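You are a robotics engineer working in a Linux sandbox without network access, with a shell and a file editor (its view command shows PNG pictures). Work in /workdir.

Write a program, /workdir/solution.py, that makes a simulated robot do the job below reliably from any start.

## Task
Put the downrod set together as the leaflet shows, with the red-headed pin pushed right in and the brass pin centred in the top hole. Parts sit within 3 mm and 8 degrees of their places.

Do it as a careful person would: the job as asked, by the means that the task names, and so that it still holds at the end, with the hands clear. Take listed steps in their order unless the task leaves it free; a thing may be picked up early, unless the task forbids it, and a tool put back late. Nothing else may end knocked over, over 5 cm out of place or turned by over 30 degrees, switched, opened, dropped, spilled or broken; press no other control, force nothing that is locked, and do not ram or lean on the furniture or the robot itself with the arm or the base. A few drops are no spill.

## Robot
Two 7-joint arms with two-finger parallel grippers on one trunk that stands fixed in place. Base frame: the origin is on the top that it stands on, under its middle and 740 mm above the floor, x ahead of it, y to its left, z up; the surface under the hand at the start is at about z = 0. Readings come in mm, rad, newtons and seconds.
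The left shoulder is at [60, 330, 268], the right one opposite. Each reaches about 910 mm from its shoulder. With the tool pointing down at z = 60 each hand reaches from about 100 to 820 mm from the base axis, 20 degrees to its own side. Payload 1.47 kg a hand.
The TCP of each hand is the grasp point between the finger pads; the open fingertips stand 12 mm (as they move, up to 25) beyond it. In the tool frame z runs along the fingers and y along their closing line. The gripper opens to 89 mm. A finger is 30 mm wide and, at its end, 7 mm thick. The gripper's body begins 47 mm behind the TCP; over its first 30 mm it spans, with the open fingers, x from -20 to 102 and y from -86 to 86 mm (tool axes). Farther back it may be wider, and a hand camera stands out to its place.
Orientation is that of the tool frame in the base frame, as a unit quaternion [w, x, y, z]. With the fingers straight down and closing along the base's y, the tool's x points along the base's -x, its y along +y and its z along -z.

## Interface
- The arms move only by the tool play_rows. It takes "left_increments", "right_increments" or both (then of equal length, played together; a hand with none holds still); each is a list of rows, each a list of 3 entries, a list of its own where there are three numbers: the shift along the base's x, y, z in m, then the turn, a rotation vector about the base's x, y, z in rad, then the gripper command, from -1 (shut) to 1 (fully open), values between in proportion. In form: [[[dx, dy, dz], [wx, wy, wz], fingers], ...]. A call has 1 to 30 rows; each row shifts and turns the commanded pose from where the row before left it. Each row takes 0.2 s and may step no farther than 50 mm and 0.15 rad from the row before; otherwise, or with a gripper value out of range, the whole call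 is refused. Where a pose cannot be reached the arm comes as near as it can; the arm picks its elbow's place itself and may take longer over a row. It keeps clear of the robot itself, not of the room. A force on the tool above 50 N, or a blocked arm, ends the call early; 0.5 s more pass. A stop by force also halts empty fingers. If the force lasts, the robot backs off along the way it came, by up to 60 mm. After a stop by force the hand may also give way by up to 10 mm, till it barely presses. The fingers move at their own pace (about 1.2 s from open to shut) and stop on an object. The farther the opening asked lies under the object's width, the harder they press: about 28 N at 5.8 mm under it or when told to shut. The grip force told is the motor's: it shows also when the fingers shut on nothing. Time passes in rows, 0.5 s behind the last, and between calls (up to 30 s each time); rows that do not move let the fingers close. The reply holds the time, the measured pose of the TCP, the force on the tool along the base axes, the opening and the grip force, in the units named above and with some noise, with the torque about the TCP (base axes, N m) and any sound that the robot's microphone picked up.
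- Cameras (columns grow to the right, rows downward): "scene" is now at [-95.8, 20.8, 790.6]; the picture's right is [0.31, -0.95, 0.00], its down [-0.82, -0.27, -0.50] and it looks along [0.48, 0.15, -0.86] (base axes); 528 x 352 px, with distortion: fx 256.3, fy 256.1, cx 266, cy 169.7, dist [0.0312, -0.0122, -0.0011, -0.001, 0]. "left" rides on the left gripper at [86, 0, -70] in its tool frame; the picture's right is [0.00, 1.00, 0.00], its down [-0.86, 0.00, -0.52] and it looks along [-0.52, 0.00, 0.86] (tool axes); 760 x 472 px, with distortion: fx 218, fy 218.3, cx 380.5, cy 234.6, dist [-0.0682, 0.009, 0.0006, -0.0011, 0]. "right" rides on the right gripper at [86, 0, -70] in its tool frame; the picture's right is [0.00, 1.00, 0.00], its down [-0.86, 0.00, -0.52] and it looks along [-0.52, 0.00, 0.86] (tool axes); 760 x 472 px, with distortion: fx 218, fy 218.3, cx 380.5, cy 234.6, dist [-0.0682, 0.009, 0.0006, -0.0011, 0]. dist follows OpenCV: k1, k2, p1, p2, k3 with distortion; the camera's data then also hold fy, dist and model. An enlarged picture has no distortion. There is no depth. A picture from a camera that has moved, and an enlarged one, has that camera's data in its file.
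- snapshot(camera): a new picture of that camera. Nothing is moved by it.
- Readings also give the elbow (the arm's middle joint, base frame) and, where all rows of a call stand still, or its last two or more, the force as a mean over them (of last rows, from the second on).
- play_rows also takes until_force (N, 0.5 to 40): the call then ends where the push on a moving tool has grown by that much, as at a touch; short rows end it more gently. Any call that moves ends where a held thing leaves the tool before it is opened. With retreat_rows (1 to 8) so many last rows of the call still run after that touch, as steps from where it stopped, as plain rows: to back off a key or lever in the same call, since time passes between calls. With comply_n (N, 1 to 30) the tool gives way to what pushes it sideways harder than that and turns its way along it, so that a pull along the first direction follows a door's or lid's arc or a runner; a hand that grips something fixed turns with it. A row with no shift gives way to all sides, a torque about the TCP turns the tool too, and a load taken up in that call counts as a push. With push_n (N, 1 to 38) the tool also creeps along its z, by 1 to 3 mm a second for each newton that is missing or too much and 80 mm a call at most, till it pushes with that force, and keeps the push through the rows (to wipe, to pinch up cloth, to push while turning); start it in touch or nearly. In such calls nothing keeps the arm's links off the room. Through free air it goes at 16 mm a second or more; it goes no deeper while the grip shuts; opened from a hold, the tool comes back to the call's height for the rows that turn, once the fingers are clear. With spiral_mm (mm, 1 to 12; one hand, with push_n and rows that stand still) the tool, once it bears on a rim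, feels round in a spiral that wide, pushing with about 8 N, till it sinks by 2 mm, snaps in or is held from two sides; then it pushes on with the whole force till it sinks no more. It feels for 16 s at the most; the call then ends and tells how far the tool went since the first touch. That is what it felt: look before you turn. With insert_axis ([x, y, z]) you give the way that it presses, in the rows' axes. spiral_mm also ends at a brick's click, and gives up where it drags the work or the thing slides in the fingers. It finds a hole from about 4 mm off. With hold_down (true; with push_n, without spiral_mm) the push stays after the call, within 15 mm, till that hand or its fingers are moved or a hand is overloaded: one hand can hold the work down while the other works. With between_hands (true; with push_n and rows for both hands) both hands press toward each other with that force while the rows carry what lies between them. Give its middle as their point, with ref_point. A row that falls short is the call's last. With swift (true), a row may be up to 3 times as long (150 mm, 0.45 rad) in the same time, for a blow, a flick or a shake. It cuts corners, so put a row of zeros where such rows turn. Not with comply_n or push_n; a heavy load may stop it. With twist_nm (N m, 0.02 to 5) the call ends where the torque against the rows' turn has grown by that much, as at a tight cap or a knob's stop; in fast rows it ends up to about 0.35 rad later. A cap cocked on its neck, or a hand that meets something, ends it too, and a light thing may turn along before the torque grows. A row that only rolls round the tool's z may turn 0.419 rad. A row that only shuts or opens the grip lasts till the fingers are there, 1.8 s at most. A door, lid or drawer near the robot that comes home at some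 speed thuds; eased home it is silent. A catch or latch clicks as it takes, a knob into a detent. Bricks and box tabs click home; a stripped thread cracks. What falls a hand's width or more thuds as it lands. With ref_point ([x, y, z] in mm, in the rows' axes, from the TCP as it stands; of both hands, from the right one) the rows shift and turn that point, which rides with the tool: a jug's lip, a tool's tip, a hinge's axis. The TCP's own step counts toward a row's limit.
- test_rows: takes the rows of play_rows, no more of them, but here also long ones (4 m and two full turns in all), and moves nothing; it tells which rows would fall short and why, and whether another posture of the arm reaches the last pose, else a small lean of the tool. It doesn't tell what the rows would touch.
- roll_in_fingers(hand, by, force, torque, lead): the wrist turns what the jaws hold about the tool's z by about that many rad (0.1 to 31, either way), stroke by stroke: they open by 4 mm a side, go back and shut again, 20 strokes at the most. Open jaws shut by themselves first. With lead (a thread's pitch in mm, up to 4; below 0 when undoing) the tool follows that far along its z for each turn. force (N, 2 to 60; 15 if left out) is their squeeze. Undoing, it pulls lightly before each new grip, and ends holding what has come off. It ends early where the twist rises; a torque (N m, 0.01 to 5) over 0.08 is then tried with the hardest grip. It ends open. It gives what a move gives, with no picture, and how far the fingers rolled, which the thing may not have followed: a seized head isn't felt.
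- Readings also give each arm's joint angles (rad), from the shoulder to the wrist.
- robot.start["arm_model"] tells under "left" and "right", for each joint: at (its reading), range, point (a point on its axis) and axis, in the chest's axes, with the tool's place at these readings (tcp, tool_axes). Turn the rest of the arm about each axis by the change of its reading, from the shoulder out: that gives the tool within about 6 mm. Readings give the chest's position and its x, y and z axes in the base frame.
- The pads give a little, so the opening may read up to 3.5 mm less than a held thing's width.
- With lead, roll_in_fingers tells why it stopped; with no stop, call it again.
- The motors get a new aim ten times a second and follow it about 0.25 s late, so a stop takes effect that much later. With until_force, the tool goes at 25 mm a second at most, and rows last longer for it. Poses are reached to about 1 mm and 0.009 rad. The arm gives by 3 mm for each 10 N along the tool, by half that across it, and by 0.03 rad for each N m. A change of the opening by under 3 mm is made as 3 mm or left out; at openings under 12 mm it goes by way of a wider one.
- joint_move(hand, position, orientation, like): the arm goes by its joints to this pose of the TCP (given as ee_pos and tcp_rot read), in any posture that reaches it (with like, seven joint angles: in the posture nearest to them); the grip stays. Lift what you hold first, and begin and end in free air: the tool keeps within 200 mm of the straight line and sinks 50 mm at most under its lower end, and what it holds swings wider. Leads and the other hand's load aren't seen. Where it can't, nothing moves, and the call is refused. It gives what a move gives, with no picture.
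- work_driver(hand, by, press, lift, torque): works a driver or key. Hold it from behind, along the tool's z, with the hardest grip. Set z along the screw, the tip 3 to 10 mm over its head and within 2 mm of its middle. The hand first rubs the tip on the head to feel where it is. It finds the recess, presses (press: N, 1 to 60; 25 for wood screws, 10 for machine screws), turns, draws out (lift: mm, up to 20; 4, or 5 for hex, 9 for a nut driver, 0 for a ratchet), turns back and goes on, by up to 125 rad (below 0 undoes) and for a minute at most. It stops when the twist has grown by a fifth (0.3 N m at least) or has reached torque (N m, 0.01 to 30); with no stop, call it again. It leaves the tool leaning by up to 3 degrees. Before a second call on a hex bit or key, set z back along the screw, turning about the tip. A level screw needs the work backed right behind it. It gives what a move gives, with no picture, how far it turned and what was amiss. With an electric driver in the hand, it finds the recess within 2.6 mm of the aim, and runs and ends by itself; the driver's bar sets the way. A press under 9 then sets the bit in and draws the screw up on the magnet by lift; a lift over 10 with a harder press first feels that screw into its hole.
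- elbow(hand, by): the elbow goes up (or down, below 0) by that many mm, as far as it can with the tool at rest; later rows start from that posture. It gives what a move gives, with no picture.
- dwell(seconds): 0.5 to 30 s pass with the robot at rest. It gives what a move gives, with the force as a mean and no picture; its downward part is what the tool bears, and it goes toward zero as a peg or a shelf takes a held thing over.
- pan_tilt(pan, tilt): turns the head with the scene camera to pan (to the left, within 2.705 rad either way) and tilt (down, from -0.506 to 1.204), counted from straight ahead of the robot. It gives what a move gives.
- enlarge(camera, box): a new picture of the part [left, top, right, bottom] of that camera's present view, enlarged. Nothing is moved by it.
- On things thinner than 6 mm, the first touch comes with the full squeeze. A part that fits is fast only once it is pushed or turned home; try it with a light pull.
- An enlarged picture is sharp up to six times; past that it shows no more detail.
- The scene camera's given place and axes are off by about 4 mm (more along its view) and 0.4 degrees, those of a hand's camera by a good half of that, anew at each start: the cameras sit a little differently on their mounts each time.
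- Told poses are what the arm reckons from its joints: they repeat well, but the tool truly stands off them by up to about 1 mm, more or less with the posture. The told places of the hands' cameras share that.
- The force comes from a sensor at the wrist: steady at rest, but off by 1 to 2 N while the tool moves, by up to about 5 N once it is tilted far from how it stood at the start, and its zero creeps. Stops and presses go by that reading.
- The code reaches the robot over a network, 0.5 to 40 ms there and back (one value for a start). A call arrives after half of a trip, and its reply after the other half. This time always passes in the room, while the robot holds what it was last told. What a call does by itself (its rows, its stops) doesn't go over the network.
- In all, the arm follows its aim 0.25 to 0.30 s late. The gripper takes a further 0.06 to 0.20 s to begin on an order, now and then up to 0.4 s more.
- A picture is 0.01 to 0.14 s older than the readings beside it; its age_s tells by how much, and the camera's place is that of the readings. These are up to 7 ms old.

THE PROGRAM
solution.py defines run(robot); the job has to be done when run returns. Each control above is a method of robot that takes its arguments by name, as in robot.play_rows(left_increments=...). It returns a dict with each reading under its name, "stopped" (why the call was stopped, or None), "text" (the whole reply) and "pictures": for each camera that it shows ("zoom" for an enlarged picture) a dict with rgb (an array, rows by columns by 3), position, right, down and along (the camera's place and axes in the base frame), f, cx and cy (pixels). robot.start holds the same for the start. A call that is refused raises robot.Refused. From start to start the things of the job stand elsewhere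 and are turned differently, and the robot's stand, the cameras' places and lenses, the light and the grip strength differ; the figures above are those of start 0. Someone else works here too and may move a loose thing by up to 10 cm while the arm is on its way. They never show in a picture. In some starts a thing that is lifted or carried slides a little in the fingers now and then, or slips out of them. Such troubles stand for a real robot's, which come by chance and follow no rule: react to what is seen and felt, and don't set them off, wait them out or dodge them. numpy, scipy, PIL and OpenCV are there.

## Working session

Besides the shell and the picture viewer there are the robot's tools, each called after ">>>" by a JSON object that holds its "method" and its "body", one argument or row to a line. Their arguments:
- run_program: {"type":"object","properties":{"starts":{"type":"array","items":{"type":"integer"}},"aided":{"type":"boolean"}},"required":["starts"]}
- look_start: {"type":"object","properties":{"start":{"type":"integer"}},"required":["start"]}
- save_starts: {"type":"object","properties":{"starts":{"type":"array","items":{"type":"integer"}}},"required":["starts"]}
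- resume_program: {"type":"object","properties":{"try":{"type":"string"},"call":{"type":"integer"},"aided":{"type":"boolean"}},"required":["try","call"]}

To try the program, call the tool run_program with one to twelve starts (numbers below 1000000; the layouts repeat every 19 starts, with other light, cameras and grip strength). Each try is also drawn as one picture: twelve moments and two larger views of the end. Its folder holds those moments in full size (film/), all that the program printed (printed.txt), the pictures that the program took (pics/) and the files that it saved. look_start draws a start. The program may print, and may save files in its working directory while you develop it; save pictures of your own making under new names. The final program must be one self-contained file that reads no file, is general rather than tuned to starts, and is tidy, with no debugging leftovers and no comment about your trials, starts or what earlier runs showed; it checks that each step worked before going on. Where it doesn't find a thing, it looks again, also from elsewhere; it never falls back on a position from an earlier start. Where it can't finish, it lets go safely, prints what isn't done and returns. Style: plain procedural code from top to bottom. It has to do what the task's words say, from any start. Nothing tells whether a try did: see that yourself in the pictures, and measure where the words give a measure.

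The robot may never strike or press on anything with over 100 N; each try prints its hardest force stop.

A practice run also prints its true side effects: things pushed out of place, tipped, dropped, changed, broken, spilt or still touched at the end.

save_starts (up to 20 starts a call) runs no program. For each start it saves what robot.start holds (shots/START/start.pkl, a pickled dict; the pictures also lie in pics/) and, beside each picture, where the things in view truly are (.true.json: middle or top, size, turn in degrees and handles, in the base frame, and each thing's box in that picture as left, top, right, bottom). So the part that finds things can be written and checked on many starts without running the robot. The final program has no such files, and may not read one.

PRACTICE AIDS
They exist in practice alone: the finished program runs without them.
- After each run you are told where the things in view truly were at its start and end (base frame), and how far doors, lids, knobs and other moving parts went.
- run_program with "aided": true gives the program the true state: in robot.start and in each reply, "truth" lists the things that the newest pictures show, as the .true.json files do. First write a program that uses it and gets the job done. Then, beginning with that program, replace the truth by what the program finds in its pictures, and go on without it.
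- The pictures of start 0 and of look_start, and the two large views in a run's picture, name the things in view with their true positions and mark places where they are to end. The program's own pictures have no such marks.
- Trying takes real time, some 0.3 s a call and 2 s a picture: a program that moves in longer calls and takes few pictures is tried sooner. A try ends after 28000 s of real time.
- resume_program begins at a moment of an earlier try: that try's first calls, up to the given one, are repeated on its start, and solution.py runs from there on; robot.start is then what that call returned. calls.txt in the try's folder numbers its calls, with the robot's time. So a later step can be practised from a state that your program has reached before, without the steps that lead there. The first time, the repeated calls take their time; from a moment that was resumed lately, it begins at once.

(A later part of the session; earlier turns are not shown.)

View /workdir/pics/sc0.png

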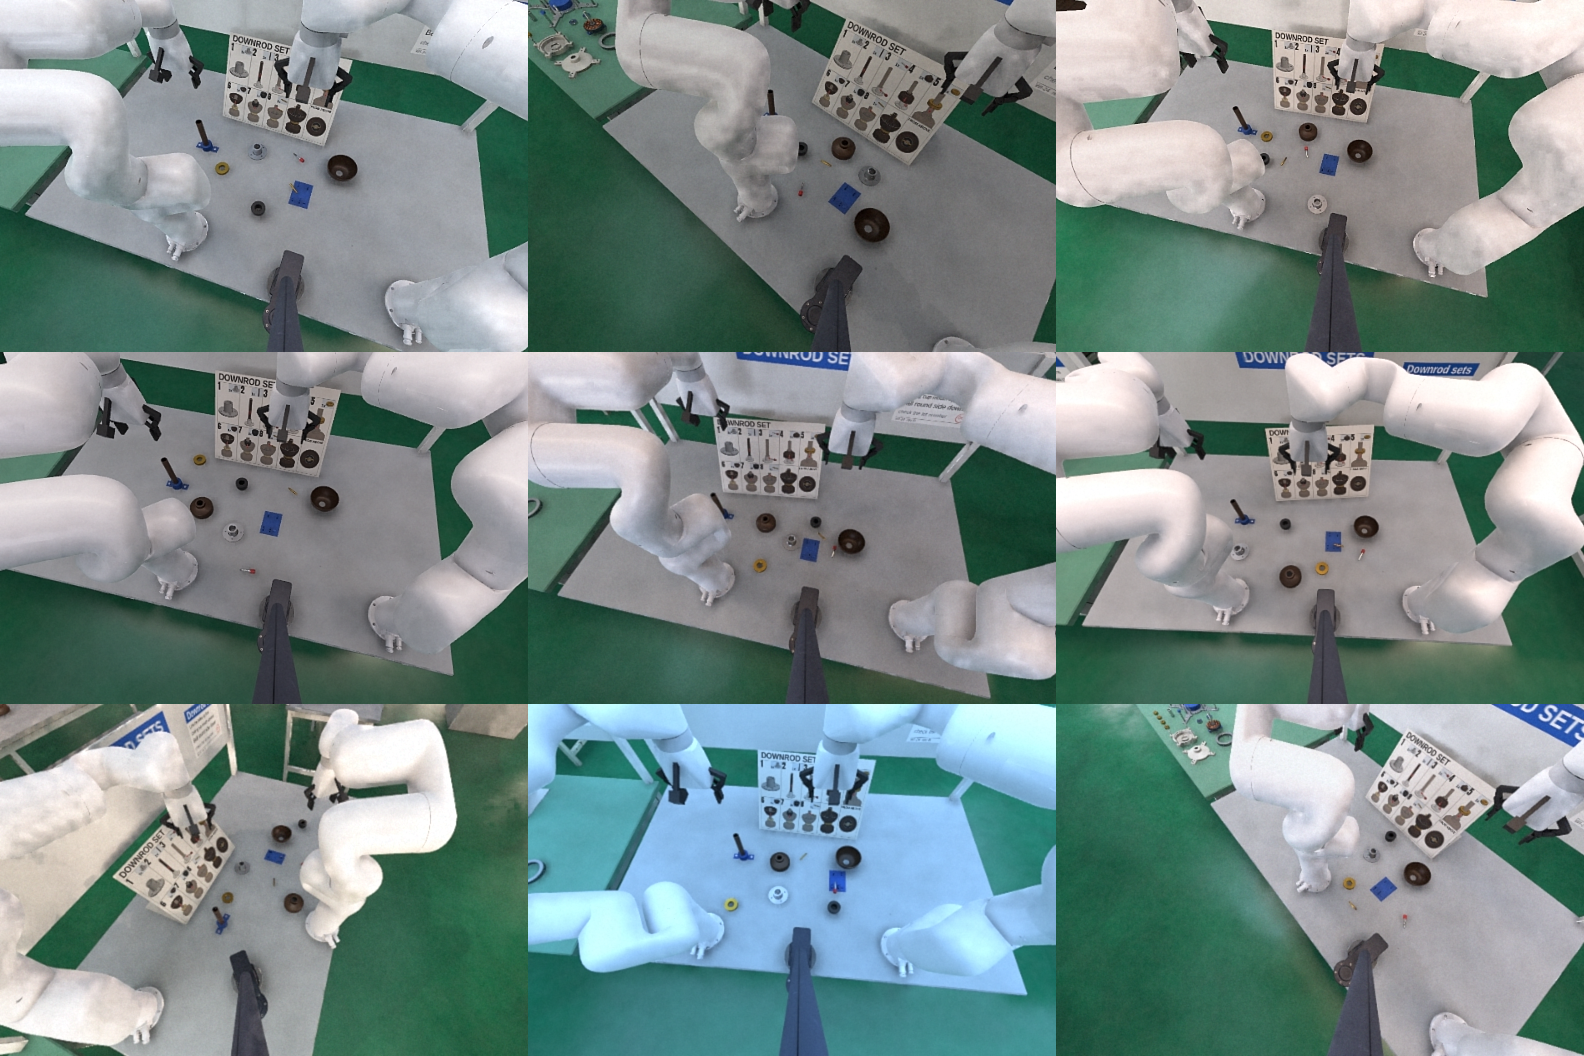

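```bash
cd /workdir; mkdir -p dev; cat > dev/base.py <<'EOF'
import numpy as np, cv2, pickle
from scipy.spatial.transform import Rotation as Rot

def q2R(q):
    return Rot.from_quat([q[1], q[2], q[3], q[0]]).as_matrix()
def R2q(R):
    x,y,z,w = Rot.from_matrix(R).as_quat(); return [float(w),float(x),float(y),float(z)]
DOWN = np.array([[-1.,0,0],[0,1,0],[0,0,-1]])
def Rz(a): return Rot.from_rotvec([0,0,a]).as_matrix()
def Ry(a): return Rot.from_rotvec([0,a,0]).as_matrix()
def Rx(a): return Rot.from_rotvec([a,0,0]).as_matrix()
S={}
def upd(r):
    S.update({k:v for k,v in r.items()}); return r
def pose(h): return np.array(S[h+'_ee_pos']), q2R(S[h+'_tcp_rot'])
def move(robot,h,p,R=None,g=1,step=45,**kw):
    p0,R0=pose(h)
    if R is None: R=R0
    d=np.array(p,float)-p0; w=Rot.from_matrix(R@R0.T).as_rotvec()
    n=int(max(1,np.ceil(np.linalg.norm(d)/step),np.ceil(np.linalg.norm(w)/0.14)))
    rows=[[list(d/n/1000),list(w/n),g]]*n
    while rows:
        r=upd(robot.play_rows(**{h+'_increments':rows[:30]},**kw)); rows=rows[30:]
        if r['stopped']: print('STOP',r['stopped']); break
    return r
EOF
cat dev/base.py > solution.py; cat >> solution.py <<'EOF'
def run(robot):
    upd(robot.start)
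    print(robot.start['text'])
    print(robot.start.get('truth'))
    r=move(robot,'right',[380,-100,343]); print(r['text']); print(r.keys(), r['pictures'].keys())
    r=move(robot,'left',[380,461,343])
    r=robot.enlarge(camera='scene',box=[215,25,360,150]); print(r['text']); print({k:v for k,v in r['pictures']['zoom'].items() if k!='rgb'}, r['pictures']['zoom']['rgb'].shape)
    r=robot.enlarge(camera='scene',box=[220,40,290,95])
    r=robot.enlarge(camera='scene',box=[280,50,350,105])
    r=robot.enlarge(camera='scene',box=[220,85,290,140])
    r=robot.enlarge(camera='scene',box=[275,90,345,145])
    r=move(robot,'right',[420,190,330],Ry(-0.15)@DOWN)
    r=robot.snapshot(camera='right'); print(r['text'])
    r=move(robot,'right',[400,190,330],Rz(np.pi/2)@DOWN)
    r=robot.snapshot(camera='right'); print(r['text'])
    r=move(robot,'right',[400,190,260],Ry(-0.45)@DOWN)
    r=robot.snapshot(camera='right'); print(r['text'])
    r=robot.enlarge(camera='right',box=[200,100,560,330]); print(r['text']); print({k:v for k,v in r['pictures']['zoom'].items() if k!='rgb'}, r['pictures']['zoom']['rgb'].shape)
EOF
```

```text
(no output)
```

>>> {"method": "run_program", "body": {
  "starts": [0],
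  "aided": true
}}

```text
start 0: the program ran to its end; ended at 13 s after 14 calls; force stops 0; side effects: none; picture: runs/002_start0/film.png
truly, at the start (base frame, mm): motor coupling middle [408.0, 221.0, 18.0], turned -171.0 degrees; short downrod middle [370.0, 405.0, 73.0], turned -60.0 degrees; red-headed pin middle [428.0, 70.0, 5.0], turned -121.0 degrees; coupling cover middle [204.0, 430.0, 23.0], turned 135.0 degrees; trim ring middle [300.0, 315.0, 6.0], turned 62.0 degrees; ceiling cup middle [410.0, -83.0, 23.0], turned -43.0 degrees; hanger ball middle [190.0, 142.0, 15.0], turned -90.0 degrees; brass pin middle [302.0, 55.0, 6.0], turned -131.0 degrees; downrod leaflet middle [613.0, 196.0, 133.0], turned -93.0 degrees
truly, at the end (base frame, mm): motor coupling middle [408.0, 221.0, 18.0], turned -171.0 degrees; short downrod middle [370.0, 405.0, 73.0], turned -60.0 degrees; red-headed pin middle [428.0, 70.0, 5.0], turned -121.0 degrees; coupling cover middle [204.0, 430.0, 23.0], turned 135.0 degrees; trim ring middle [300.0, 315.0, 6.0], turned 62.0 degrees; ceiling cup middle [410.0, -83.0, 23.0], turned -43.0 degrees; hanger ball middle [190.0, 142.0, 15.0], turned -90.0 degrees; brass pin middle [302.0, 55.0, 6.0], turned -131.0 degrees; downrod leaflet middle [613.0, 196.0, 133.0], turned -93.0 degrees
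', 'centre': [300.0, 315.0, 6.0], 'size': [48.0, 48.0, 11.0], 'yaw': 62.0, 'tilt': 0, 'foot_top_z': [0.0, 11.0]}, {'name': 'ceiling cup', 'centre': [410.0, -83.0, 23.0], 'size': [100.0, 100.0, 46.0], 'yaw': -43.0, 'tilt': 0, 'foot_top_z': [0.0, 46.0]}, {'name': 'hanger ball', 'centre': [190.0, 142.0, 15.0], 'size': [46.0, 46.0, 30.0], 'yaw': -90.0, 'tilt': 0, 'foot_top_z': [0.0, 30.0]}, {'name': 'brass pin', 'centre': [302.0, 55.0, 6.0], 'size': [42.0, 6.0, 6.0], 'yaw': -131.0, 'tilt': 11, 'foot_top_z': [2.0, 10.0]}, {'name': 'downrod leaflet', 'centre': [613.0, 196.0, 133.0], 'size': [420.0, 193.0, 265.0], 'yaw': -93.0, 'tilt': 0, 'foot_top_z': [0.0, 265.0]}]
time_s: 2.2
left_ee_pos: [431.3, 461.9, 250.6]
left_tcp_rot: [0.0, 0.0, 1.0, 0.0]
left_force: [0.1, -0.1, 0.0]
left_moment: [0.0, 0.01, 0.0]
left_grip_width: 88.8
left_grip_force: 0.1
left_joint angles: [-0.483, -0.271, 0.131, 2.253, 0.038, 1.157, 2.768]
left_elbow: [37.9, 311.1, 564.0]
right_ee_pos: [380.4, -100.1, 343.1]
right_tcp_rot: [0.0, 0.0, 1.0, 0.0]
right_force: [0.1, 0.4, -0.1]
right_moment: [-0.06, 0.01, 0.01]
right_grip_width: 88.8
right_grip_force: 0.1
right_joint angles: [0.674, -0.284, -0.044, 2.004, -0.012, 1.422, -2.506]
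right_elbow: [37.1, -352.0, 563.8]
right joints allow a turn about the tool's z of: [5.76, -0.524]
chest position: [-0.3, -0.1, 267.9]
chest axes: [[1.0, 0.0, 0.0], [0.0, 1.0, 0.0], [0.0, 0.0, 1.0]]
head pan, tilt: [0.314, 1.045]
dict_keys(['stopped', 'text', 'time_s', 'left_ee_pos', 'left_tcp_rot', 'left_force', 'left_moment', 'left_grip_width', 'left_grip_force', 'left_joint angles', 'left_elbow', 'right_ee_pos', 'right_tcp_rot', 'right_force', 'right_moment', 'right_grip_width', 'right_grip_force', 'right_joint angles', 'right_elbow', "right joints allow a turn about the tool's z of", 'chest position', 'chest axes', 'head pan, tilt', 'truth', 'pictures']) dict_keys([])
2.86 times; it has an f, cx and cy of its own
{'position': array([-95.8,  20.8, 790.6]), 'right': array([ 0.3087, -0.9512,  0.    ]), 'down': array([-0.8226, -0.267 , -0.502 ]), 'along': array([ 0.4775,  0.155 , -0.8649]), 'f': 733.5, 'cx': 202.7, 'cy': 410.1, 'age_s': 0.112} (354, 528, 3)
taken
taken
taken
1.92 times; it has an f, cx and cy of its own
{'position': array([291.4, 188.9, 285. ]), 'right': array([ 0.0024,  1.    , -0.0021]), 'down': array([5.438e-01, 5.000e-04, 8.392e-01]), 'along': array([ 0.8392, -0.0032, -0.5437]), 'f': 418.2, 'cx': 379.4, 'cy': 278.5, 'age_s': 0.113} (473, 760, 3)
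```

```bash
cd /workdir; ls -R runs/002_start0; cat runs/002_start0/calls.txt
```

```text
runs/002_start0:
calls.txt
film
film.png
pics
printed.txt
solution.py

runs/002_start0/film:
00_0s.png
01_0s.png
02_6s.png
03_6s.png
04_6s.png
05_6s.png
06_13s.png
07_13s.png
08_13s.png
09_13s.png
10_13s.png
11_13s.png

runs/002_start0/pics:
000_left.json
000_left.png
000_right.json
000_right.png
000_scene.json
000_scene.png
003_zoom.json
003_zoom.png
004_zoom.json
004_zoom.png
005_zoom.json
005_zoom.png
006_zoom.json
006_zoom.png
007_zoom.json
007_zoom.png
010_right.json
010_right.png
012_right.json
012_right.png
015_right.json
015_right.png
016_zoom.json
016_zoom.png
1 2.2 s play_rows
2 3.4 s play_rows
3 3.4 s enlarge
4 3.4 s enlarge
5 3.4 s enlarge
6 3.4 s enlarge
7 3.4 s enlarge
8 6.2 s play_rows
9 6.2 s snapshot
10 9.8 s play_rows
11 9.8 s snapshot
12 12.6 s play_rows
13 12.6 s snapshot
14 12.6 s enlarge
```

View /workdir/runs/002_start0/pics/016_zoom.png

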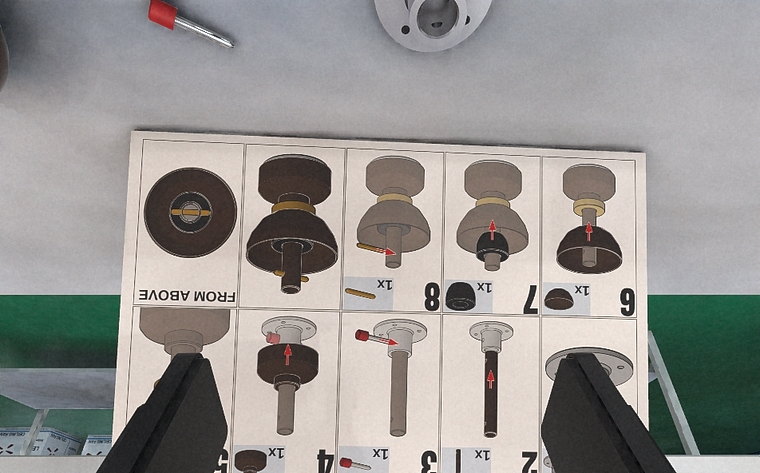

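View /workdir/runs/002_start0/pics/003_zoom.png

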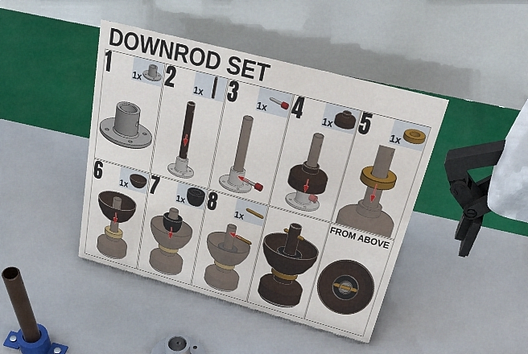

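View /workdir/runs/002_start0/film.png

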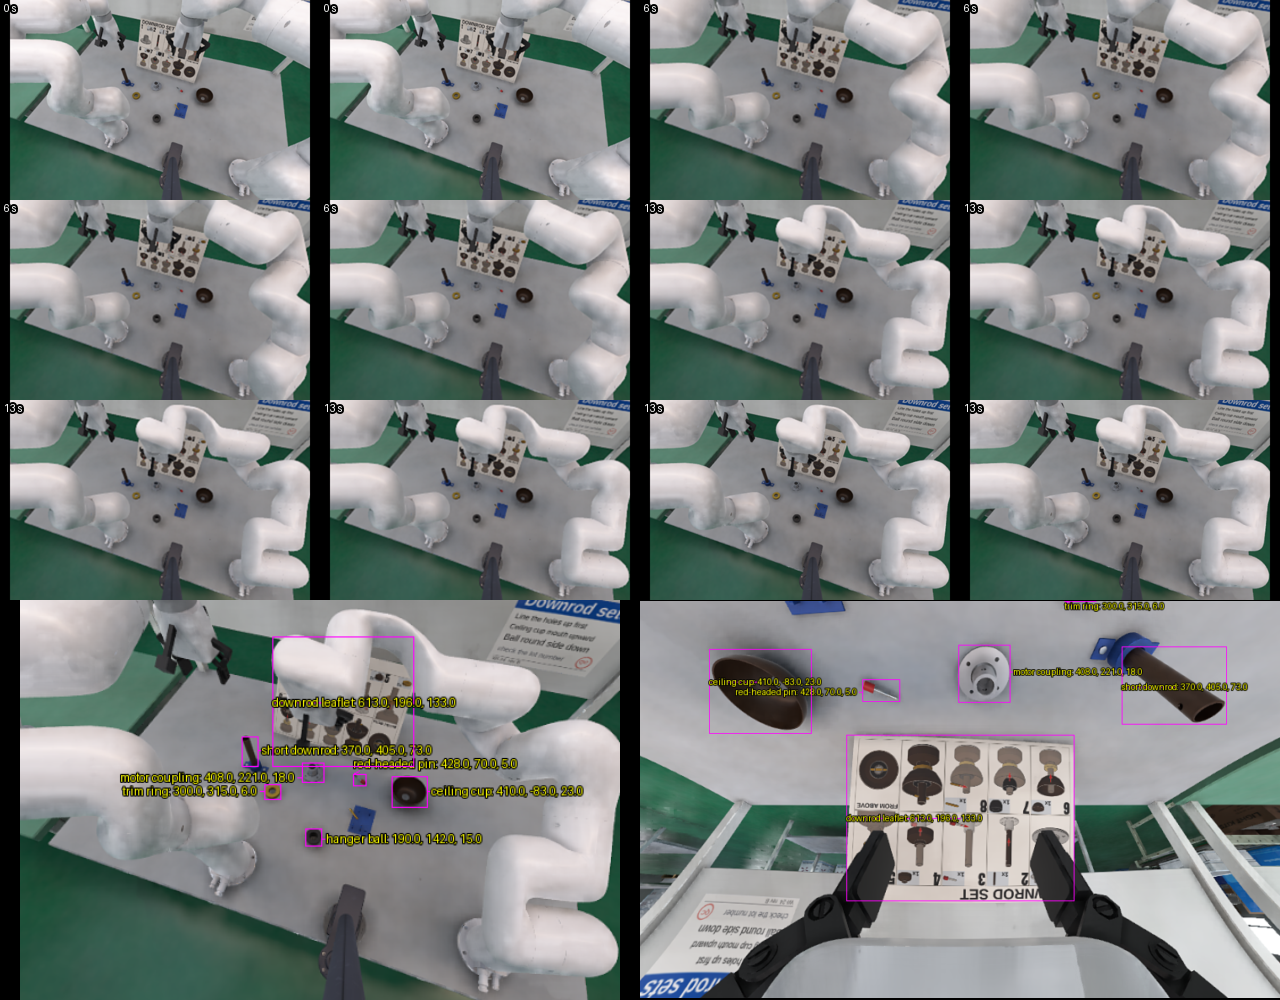

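```bash
cd /workdir; cat >> dev/base.py <<'EOF'
CAM_T=np.array([86.,0,-70]); 
def proj(pic,P):
    P=np.atleast_2d(np.array(P,float))-pic['position']
    x=P@pic['right']/(P@pic['along']); y=P@pic['down']/(P@pic['along'])
    if 'dist' in pic:
        k1,k2,p1,p2,k3=pic['dist']; r2=x*x+y*y; k=1+k1*r2+k2*r2*r2
        x,y=x*k+2*p1*x*y+p2*(r2+2*x*x), y*k+p1*(r2+2*y*y)+2*p2*x*y
    return np.stack([pic['f']*x+pic['cx'],pic.get('fy',pic['f'])*y+pic['cy']],-1)
def campic(h):
    p,R=pose(h); d=dict(ST['pictures'][h]); 
    d.update(position=p+R@CAM_T,right=R@[0,1,0],down=R@[-.8547,0,-.5191],along=R@[-.5191,0,.8547]); return d
ST={}
def zoom(robot,h,P,k=6):
    u,v=proj(campic(h),P)[0]; w=380/k; hh=236/k
    u=np.clip(u,w,760-w); v=np.clip(v,hh,472-hh)
    return robot.enlarge(camera=h,box=[float(u-w),float(v-hh),float(u+w),float(v+hh)])['pictures']['zoom']
def truth(r,n): return [t for t in r['truth'] if t['name']==n][0]
EOF
cat dev/base.py > solution.py; cat >> solution.py <<'EOF'
def run(robot):
    upd(robot.start); ST.update(robot.start)
    r=move(robot,'right',[380,-100,343])
    r=move(robot,'left',[380,461,343])
    for box in ([228,45,272,92],[262,50,306,97],[296,58,350,105],[222,85,266,125],[255,90,299,130],[285,98,340,142]):
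        robot.enlarge(camera='scene',box=box)
    r=move(robot,'right',[380,190,343])
    r=move(robot,'right',[430,190,260],Ry(-0.45)@DOWN)
    r=robot.snapshot(camera='right')
    for u in (300,380,460):
        for v in (200,280):
            robot.enlarge(camera='right',box=[u-63,v-39,u+63,v+39])
    r=move(robot,'right',[430,190,330],Ry(-0.45)@DOWN)
    r=move(robot,'right',[480,190,330],Ry(-0.2)@DOWN)
    r=robot.snapshot(camera='right')
    for u in (280,380,480):
        robot.enlarge(camera='right',box=[u-80,180,u+80,280])
    r=move(robot,'right',[380,190,330],DOWN)
    for P in ([408,221,18],[428,70,5],[302,55,6],[260,35,6],[410,-83,23],[190,142,15],[300,315,6]):
        r=move(robot,'right',[P[0]+10,P[1],100],DOWN)
        robot.snapshot(camera='right')
        zoom(robot,'right',P,3)
EOF
```

```text
(no output)
```

>>> {"method": "run_program", "body": {
  "starts": [0],
  "aided": true
}}

```text
start 0: the program ran to its end; ended at 23 s after 45 calls; force stops 0; side effects: none; picture: runs/003_start0/film.png
truly, at the start (base frame, mm): motor coupling middle [408.0, 221.0, 18.0], turned -171.0 degrees; short downrod middle [370.0, 405.0, 73.0], turned -60.0 degrees; red-headed pin middle [428.0, 70.0, 5.0], turned -121.0 degrees; coupling cover middle [204.0, 430.0, 23.0], turned 135.0 degrees; trim ring middle [300.0, 315.0, 6.0], turned 62.0 degrees; ceiling cup middle [410.0, -83.0, 23.0], turned -43.0 degrees; hanger ball middle [190.0, 142.0, 15.0], turned -90.0 degrees; brass pin middle [302.0, 55.0, 6.0], turned -131.0 degrees; downrod leaflet middle [613.0, 196.0, 133.0], turned -93.0 degrees
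truly, at the end (base frame, mm): motor coupling middle [408.0, 221.0, 18.0], turned -171.0 degrees; short downrod middle [370.0, 405.0, 73.0], turned -60.0 degrees; red-headed pin middle [428.0, 70.0, 5.0], turned -121.0 degrees; coupling cover middle [204.0, 430.0, 23.0], turned 135.0 degrees; trim ring middle [300.0, 315.0, 6.0], turned 62.0 degrees; ceiling cup middle [410.0, -83.0, 23.0], turned -43.0 degrees; hanger ball middle [190.0, 142.0, 15.0], turned -90.0 degrees; brass pin middle [302.0, 55.0, 6.0], turned -131.0 degrees; downrod leaflet middle [613.0, 196.0, 133.0], turned -93.0 degrees
```

```bash
cd /workdir; ls runs/003_start0/pics/*.png | xargs -n1 basename | tr '\n' ' '; cat > dev/mont.py <<'EOF'
import sys,cv2,numpy as np
# mont.py out cols scale files...
out,cols,sc=sys.argv[1],int(sys.argv[2]),float(sys.argv[3]); fs=sys.argv[4:]
ims=[]
for f in fs:
    rot=f.endswith('@'); f=f.rstrip('@')
    im=cv2.imread(f)
    if rot: im=im[::-1,::-1].copy()
    im=cv2.resize(im,None,fx=sc,fy=sc,interpolation=cv2.INTER_AREA if sc<1 else cv2.INTER_CUBIC)
    cv2.putText(im,'/'.join(f.split('/')[-3:]).replace('/pics','')[-32:],(3,14),0,0.45,(0,255,255),1); ims.append(im)
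H=max(i.shape[0] for i in ims);W=max(i.shape[1] for i in ims)
rows=(len(ims)+cols-1)//cols
M=np.zeros((rows*H,cols*W,3),np.uint8)
for k,i in enumerate(ims): M[k//cols*H:k//cols*H+i.shape[0],k%cols*W:k%cols*W+i.shape[1]]=i
cv2.imwrite(out,M)
EOF
cd runs/003_start0/pics; python3 /workdir/dev/mont.py /workdir/pics/m1.png 3 1 00[3-8]_zoom.png
```

```text
000_left.png 000_right.png 000_scene.png 003_zoom.png 004_zoom.png 005_zoom.png 006_zoom.png 007_zoom.png 008_zoom.png 012_right.png 013_zoom.png 014_zoom.png 015_zoom.png 016_zoom.png 017_zoom.png 018_zoom.png 021_right.png 022_zoom.png 023_zoom.png 024_zoom.png 028_right.png 029_zoom.png 031_right.png 032_zoom.png 034_right.png 035_zoom.png 038_right.png 039_zoom.png 041_right.png 042_zoom.png 044_right.png 045_zoom.png 048_right.png 049_zoom.png 
```

View /workdir/pics/m1.png

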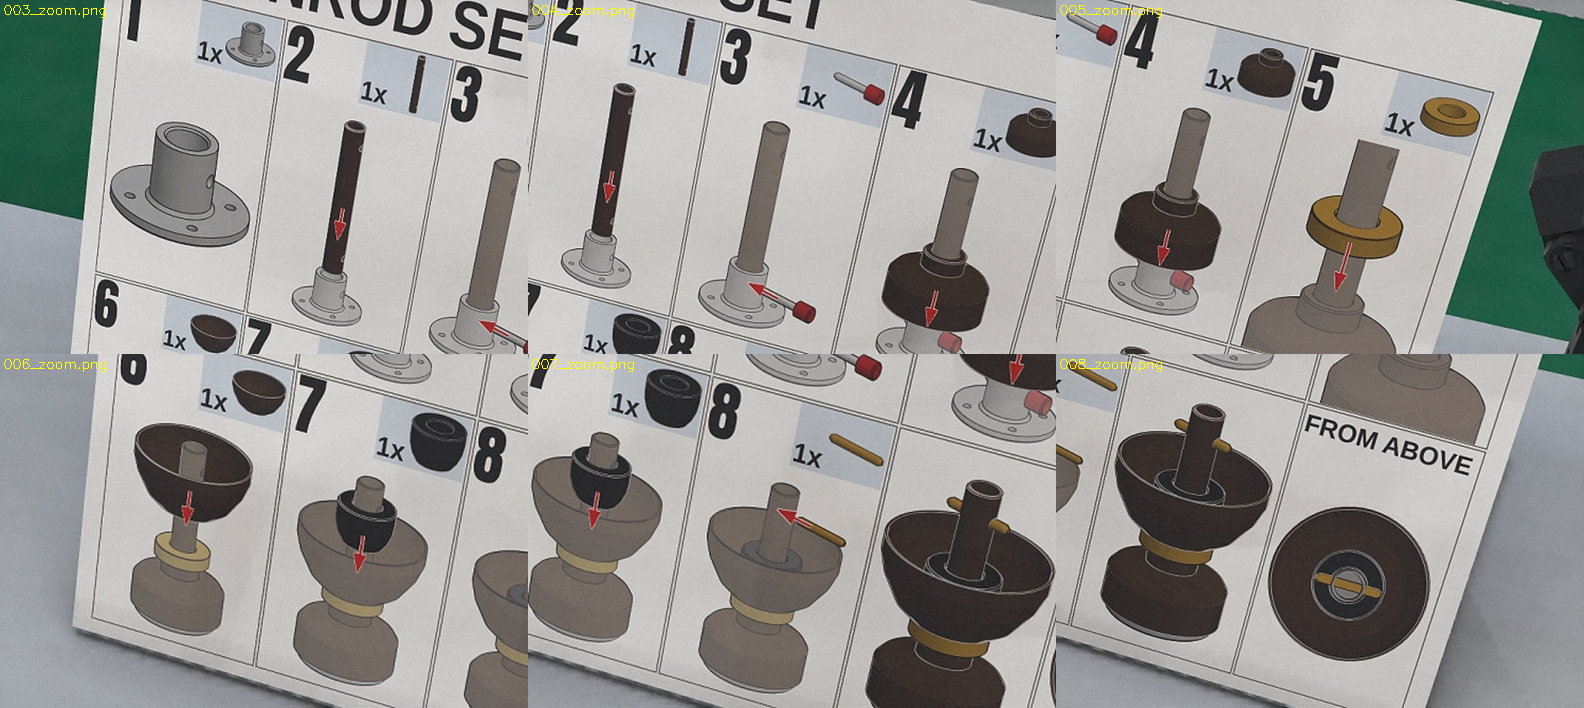

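```bash
cd /workdir/runs/003_start0/pics; python3 /workdir/dev/mont.py /workdir/pics/m1.png 2 1 028_right.png 029_zoom.png 032_zoom.png 035_zoom.png 039_zoom.png 042_zoom.png 045_zoom.png 049_zoom.png
```

```text
(no output)
```

View /workdir/pics/m1.png

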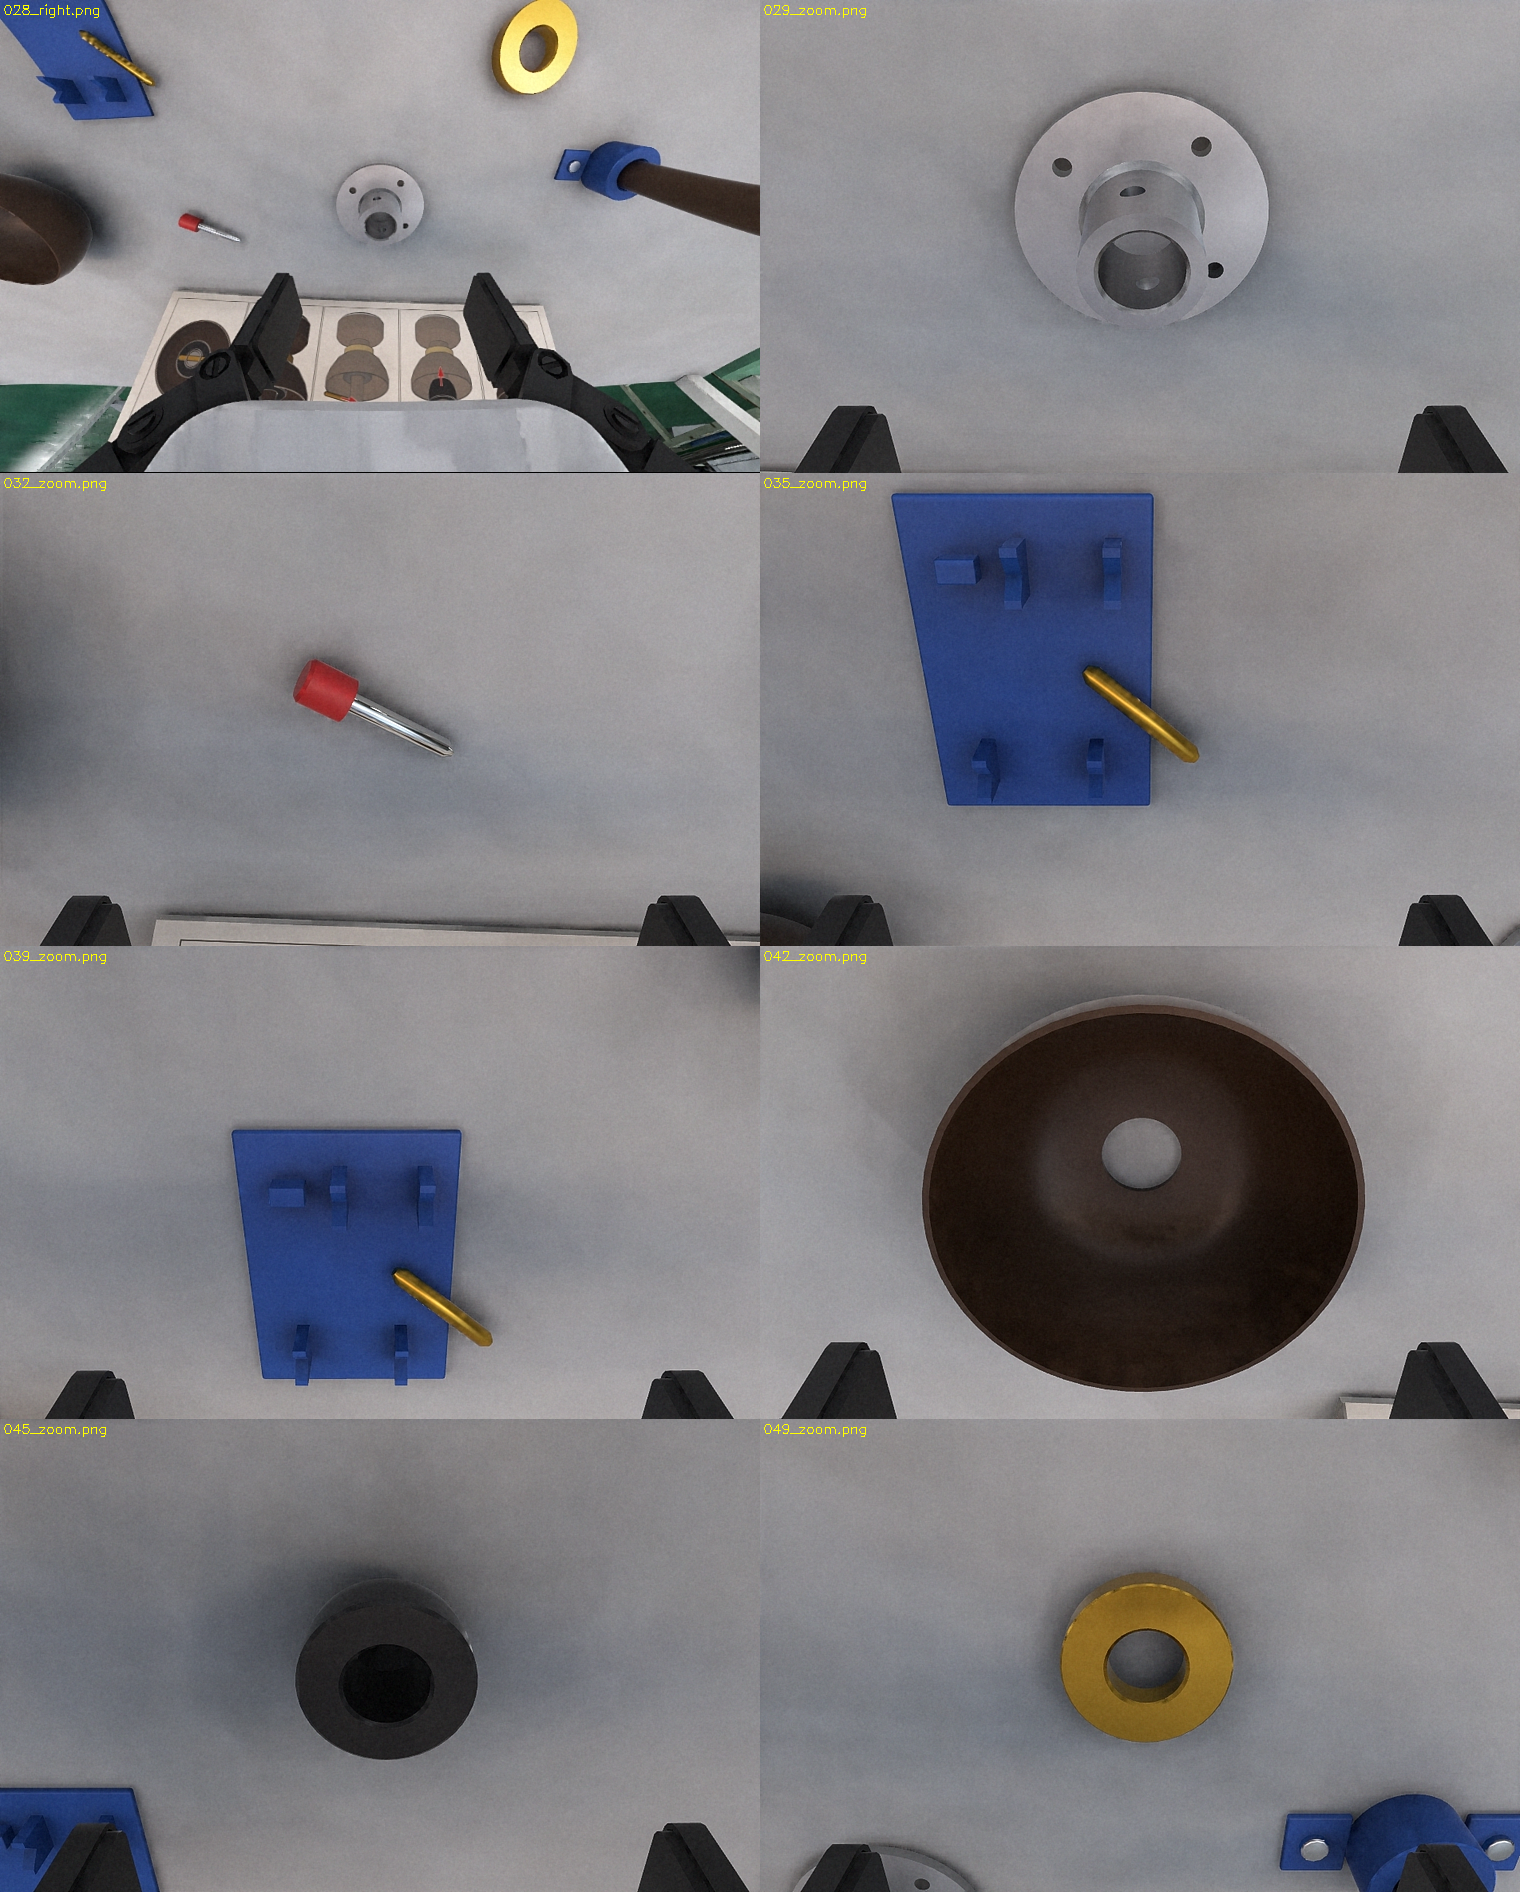

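```bash
cd /workdir; python3 -c "
import json,pickle,numpy as np,sys
sys.path.insert(0,'dev')
from base import *
np.set_printoptions(precision=3,suppress=True,linewidth=200)
for s in range(19):
    d=pickle.load(open(f'shots/{s}/start.pkl','rb'))
    for h in ['left','right']:
        p=d['pictures'][h]; R=q2R(d[h+'_tcp_rot'])
        if h=='left' or s<3: print(s,h,(R.T@(p['position']-d[h+'_ee_pos'])).round(1),R.T@p['along'],p['f'],p['cx'],p['cy'],p['dist'],p['rgb'].shape, np.array(d[h+'_joint angles']), d['pictures']['scene']['f'])
"
python3 dev/mont.py pics/m1.png 4 0.52 $(for s in 1 4 6 7 8 9 11 12 13 14 15 18; do echo shots/$s/pics/000_right.png; done)
```

```text
0 left [ 85.6  -0.6 -70.5] [-0.519 -0.001  0.855] 218.0 380.5 234.6 [-0.068  0.009  0.001 -0.001  0.   ] (472, 760, 3) [-0.483 -0.271  0.131  2.253  0.038  1.157  2.768] 256.3
0 right [ 86.5  -0.5 -69.4] [-0.519 -0.002  0.855] 218.0 380.5 234.6 [-0.068  0.009  0.001 -0.001  0.   ] (472, 760, 3) [ 0.815  0.136  0.084  1.546 -0.012  1.459 -2.243] 256.3
1 left [ 85.1  -0.8 -70.7] [-0.516  0.     0.856] 218.0 380.5 234.6 [-0.068  0.009  0.001 -0.001  0.   ] (472, 760, 3) [-0.757 -0.34   0.216  2.026  0.072  1.45   2.578] 269.8
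1 right [ 86.2  -0.9 -69.8] [-0.517 -0.001  0.856] 218.0 380.5 234.6 [-0.068  0.009  0.001 -0.001  0.   ] (472, 760, 3) [ 0.592  0.204  0.152  1.478 -0.031  1.463 -2.4  ] 269.8
2 left [ 85.7  -0.8 -70.3] [-0.518  0.001  0.855] 218.0 380.5 234.6 [-0.068  0.009  0.001 -0.001  0.   ] (472, 760, 3) [-0.808 -0.588  0.297  2.197  0.161  1.515  2.574] 216.2
2 right [ 86.6  -0.7 -69.5] [-0.517  0.001  0.856] 218.0 380.5 234.6 [-0.068  0.009  0.001 -0.001  0.   ] (472, 760, 3) [ 0.639  0.244  0.122  1.663 -0.031  1.237 -2.374] 216.2
3 left [ 85.8  -0.8 -70.4] [-0.516  0.001  0.856] 218.0 380.5 234.6 [-0.068  0.009  0.001 -0.001  0.   ] (472, 760, 3) [-0.724 -0.562  0.232  2.391  0.127  1.304  2.581] 247.8
4 left [ 85.5   0.7 -70.2] [-0.517  0.001  0.856] 218.0 380.5 234.6 [-0.068  0.009  0.001 -0.001  0.   ] (472, 760, 3) [-0.946 -0.15   0.674  1.939  0.096  1.323  2.84 ] 220.3
5 left [ 85.7   0.8 -70.4] [-0.518 -0.001  0.855] 218.0 380.5 234.6 [-0.068  0.009  0.001 -0.001  0.   ] (472, 760, 3) [-1.241 -0.372  0.766  2.087  0.264  1.335  2.567] 213.4
6 left [ 84.8  -0.3 -70.4] [-0.518 -0.     0.856] 218.0 380.5 234.6 [-0.068  0.009  0.001 -0.001  0.   ] (472, 760, 3) [ 0.524  0.178  0.201  1.679 -0.037  1.288 -2.409] 208.0
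7 left [ 85.5   0.8 -70.5] [-0.517  0.     0.856] 218.0 380.5 234.6 [-0.068  0.009  0.001 -0.001  0.   ] (472, 760, 3) [ 0.983 -0.798 -0.564  2.26  -0.393  1.593 -2.583] 224.4
8 left [ 85.2   0.4 -70.5] [-0.517  0.     0.856] 218.0 380.5 234.6 [-0.068  0.009  0.001 -0.001  0.   ] (472, 760, 3) [-0.876 -0.468  0.234  2.121  0.105  1.477  2.463] 208.6
9 left [ 84.8  -0.3 -70.7] [-0.517  0.     0.856] 218.0 380.5 234.6 [-0.068  0.009  0.001 -0.001  0.   ] (472, 760, 3) [ 1.059 -0.351 -0.377  2.087 -0.129  1.384 -2.416] 237.8
10 left [ 86.5   0.  -70.5] [-0.517  0.001  0.856] 218.0 380.5 234.6 [-0.068  0.009  0.001 -0.001  0.   ] (472, 760, 3) [ 1.412 -0.304 -1.098  2.131 -0.295  1.168 -2.69 ] 232.1
11 left [ 86.   -0.4 -70.5] [-0.516  0.     0.857] 218.0 380.5 234.6 [-0.068  0.009  0.001 -0.001  0.   ] (472, 760, 3) [ 0.307  0.077  0.569  1.648 -0.042  1.429 -2.262] 270.5
12 left [ 86.2  -0.5 -70.7] [-0.516  0.002  0.857] 218.0 380.5 234.6 [-0.068  0.009  0.001 -0.001  0.   ] (472, 760, 3) [-0.867 -0.248  0.382  1.941  0.094  1.431  2.634] 246.6
13 left [ 85.7  -0.9 -70.3] [-0.516  0.001  0.856] 218.0 380.5 234.6 [-0.068  0.009  0.001 -0.001  0.   ] (472, 760, 3) [ 0.489  0.148  0.218  1.564 -0.031  1.433 -2.433] 223.6
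14 left [ 84.8  -0.4 -70.4] [-0.518 -0.001  0.855] 218.0 380.5 234.6 [-0.068  0.009  0.001 -0.001  0.   ] (472, 760, 3) [ 1.094 -0.56  -0.92   2.108 -0.443  1.415 -2.81 ] 273.0
15 left [ 86.   -0.5 -70.3] [-0.519  0.002  0.855] 218.0 380.5 234.6 [-0.068  0.009  0.001 -0.001  0.   ] (472, 760, 3) [ 1.293 -0.709 -0.803  2.316 -0.496  1.386 -2.416] 274.2
16 left [ 84.9   0.4 -70.6] [-0.518 -0.001  0.855] 218.0 380.5 234.6 [-0.068  0.009  0.001 -0.001  0.   ] (472, 760, 3) [-0.717 -0.501  0.138  2.155  0.066  1.484  2.538] 275.0
17 left [ 85.9   0.6 -70.4] [-0.517  0.001  0.856] 218.0 380.5 234.6 [-0.068  0.009  0.001 -0.001  0.   ] (472, 760, 3) [ 1.424 -0.726 -1.232  2.03  -0.682  1.436 -2.738] 269.7
18 left [ 85.8   0.8 -70.4] [-0.517  0.001  0.856] 218.0 380.5 234.6 [-0.068  0.009  0.001 -0.001  0.   ] (472, 760, 3) [ 0.661 -0.302 -0.269  2.286 -0.086  1.148 -2.704] 235.3
```

View /workdir/pics/m1.png

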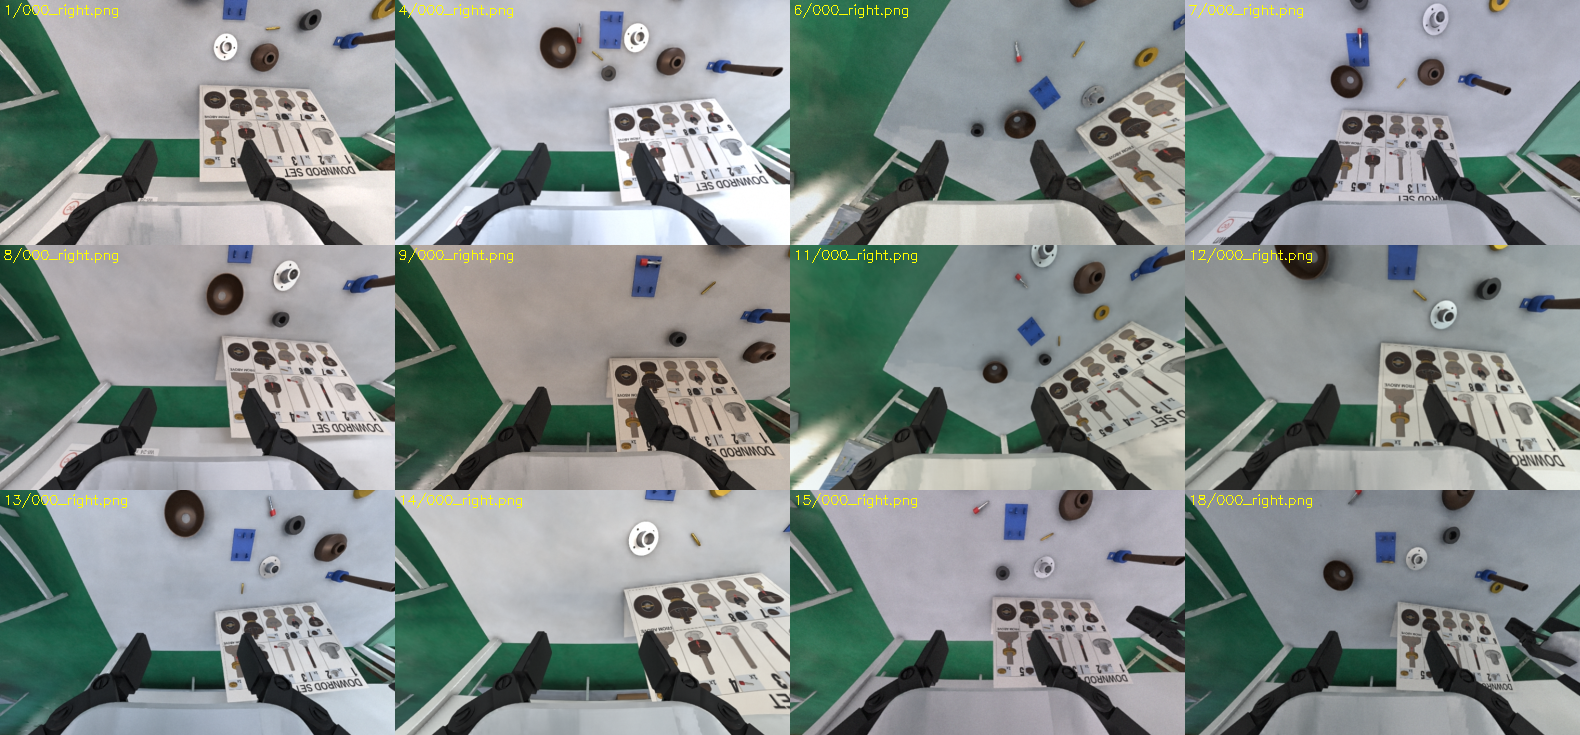

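```bash
cd /workdir; cat >> dev/base.py <<'EOF'
LOG=[]
def rec(tag,pic,h):
    LOG.append(dict(tag=tag,h=h,pic={k:v for k,v in pic.items()},S={k:v for k,v in S.items() if k not in('pictures','text')}))
    return pic
def dump(): pickle.dump(LOG,open('log.pkl','wb'))
def lookpose(P,dist,elev,az):
    """tool pose whose camera looks at P from azimuth az (direction from P to camera), elevation elev"""
    tilt=(np.pi/2-elev)-np.radians(31.27)
    R=Rz(az-np.pi)@Ry(-tilt)@DOWN
    along=R@[-.5191,0,.8547]
    return np.array(P)-along*dist-R@CAM_T,R
EOF
cat dev/base.py > solution.py; cat >> solution.py <<'EOF'
def run(robot):
    upd(robot.start); ST.update(robot.start)
    move(robot,'left',[330,560,343])
    h='right'
    def shot(tag,P,k):
        p=rec(tag,zoom(robot,h,P,k),h); t,R=pose(h)
        print(tag,t,np.round(R.T@(p['position']-t),2),np.round(R.T@p['along'],4),S[h+'_joint angles'])
    for name,P,k in (('cup',[410,-83,30],2.6),('ring',[300,315,6],5),('ball',[190,142,15],5),('coup',[408,221,18],4)):
        for az in (180,240,300) if name!='cup' else (180,240,300,360):
            p,R=lookpose(P,230,np.radians(59),np.radians(az))
            move(robot,h,[*pose(h)[0][:2],200]); move(robot,h,[p[0],p[1],200],R); move(robot,h,p,R)
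            shot(name,P,k)
        for az in (240,):
            p,R=lookpose(P,260,np.radians(25),np.radians(az))
            move(robot,h,[*pose(h)[0][:2],220]); move(robot,h,[p[0],p[1],220],R); move(robot,h,p,R)
            shot(name,P,k)
        move(robot,h,[*pose(h)[0][:2],220]); move(robot,h,[*pose(h)[0][:2],220],DOWN)
    dump()
EOF
```

```text
(no output)
```

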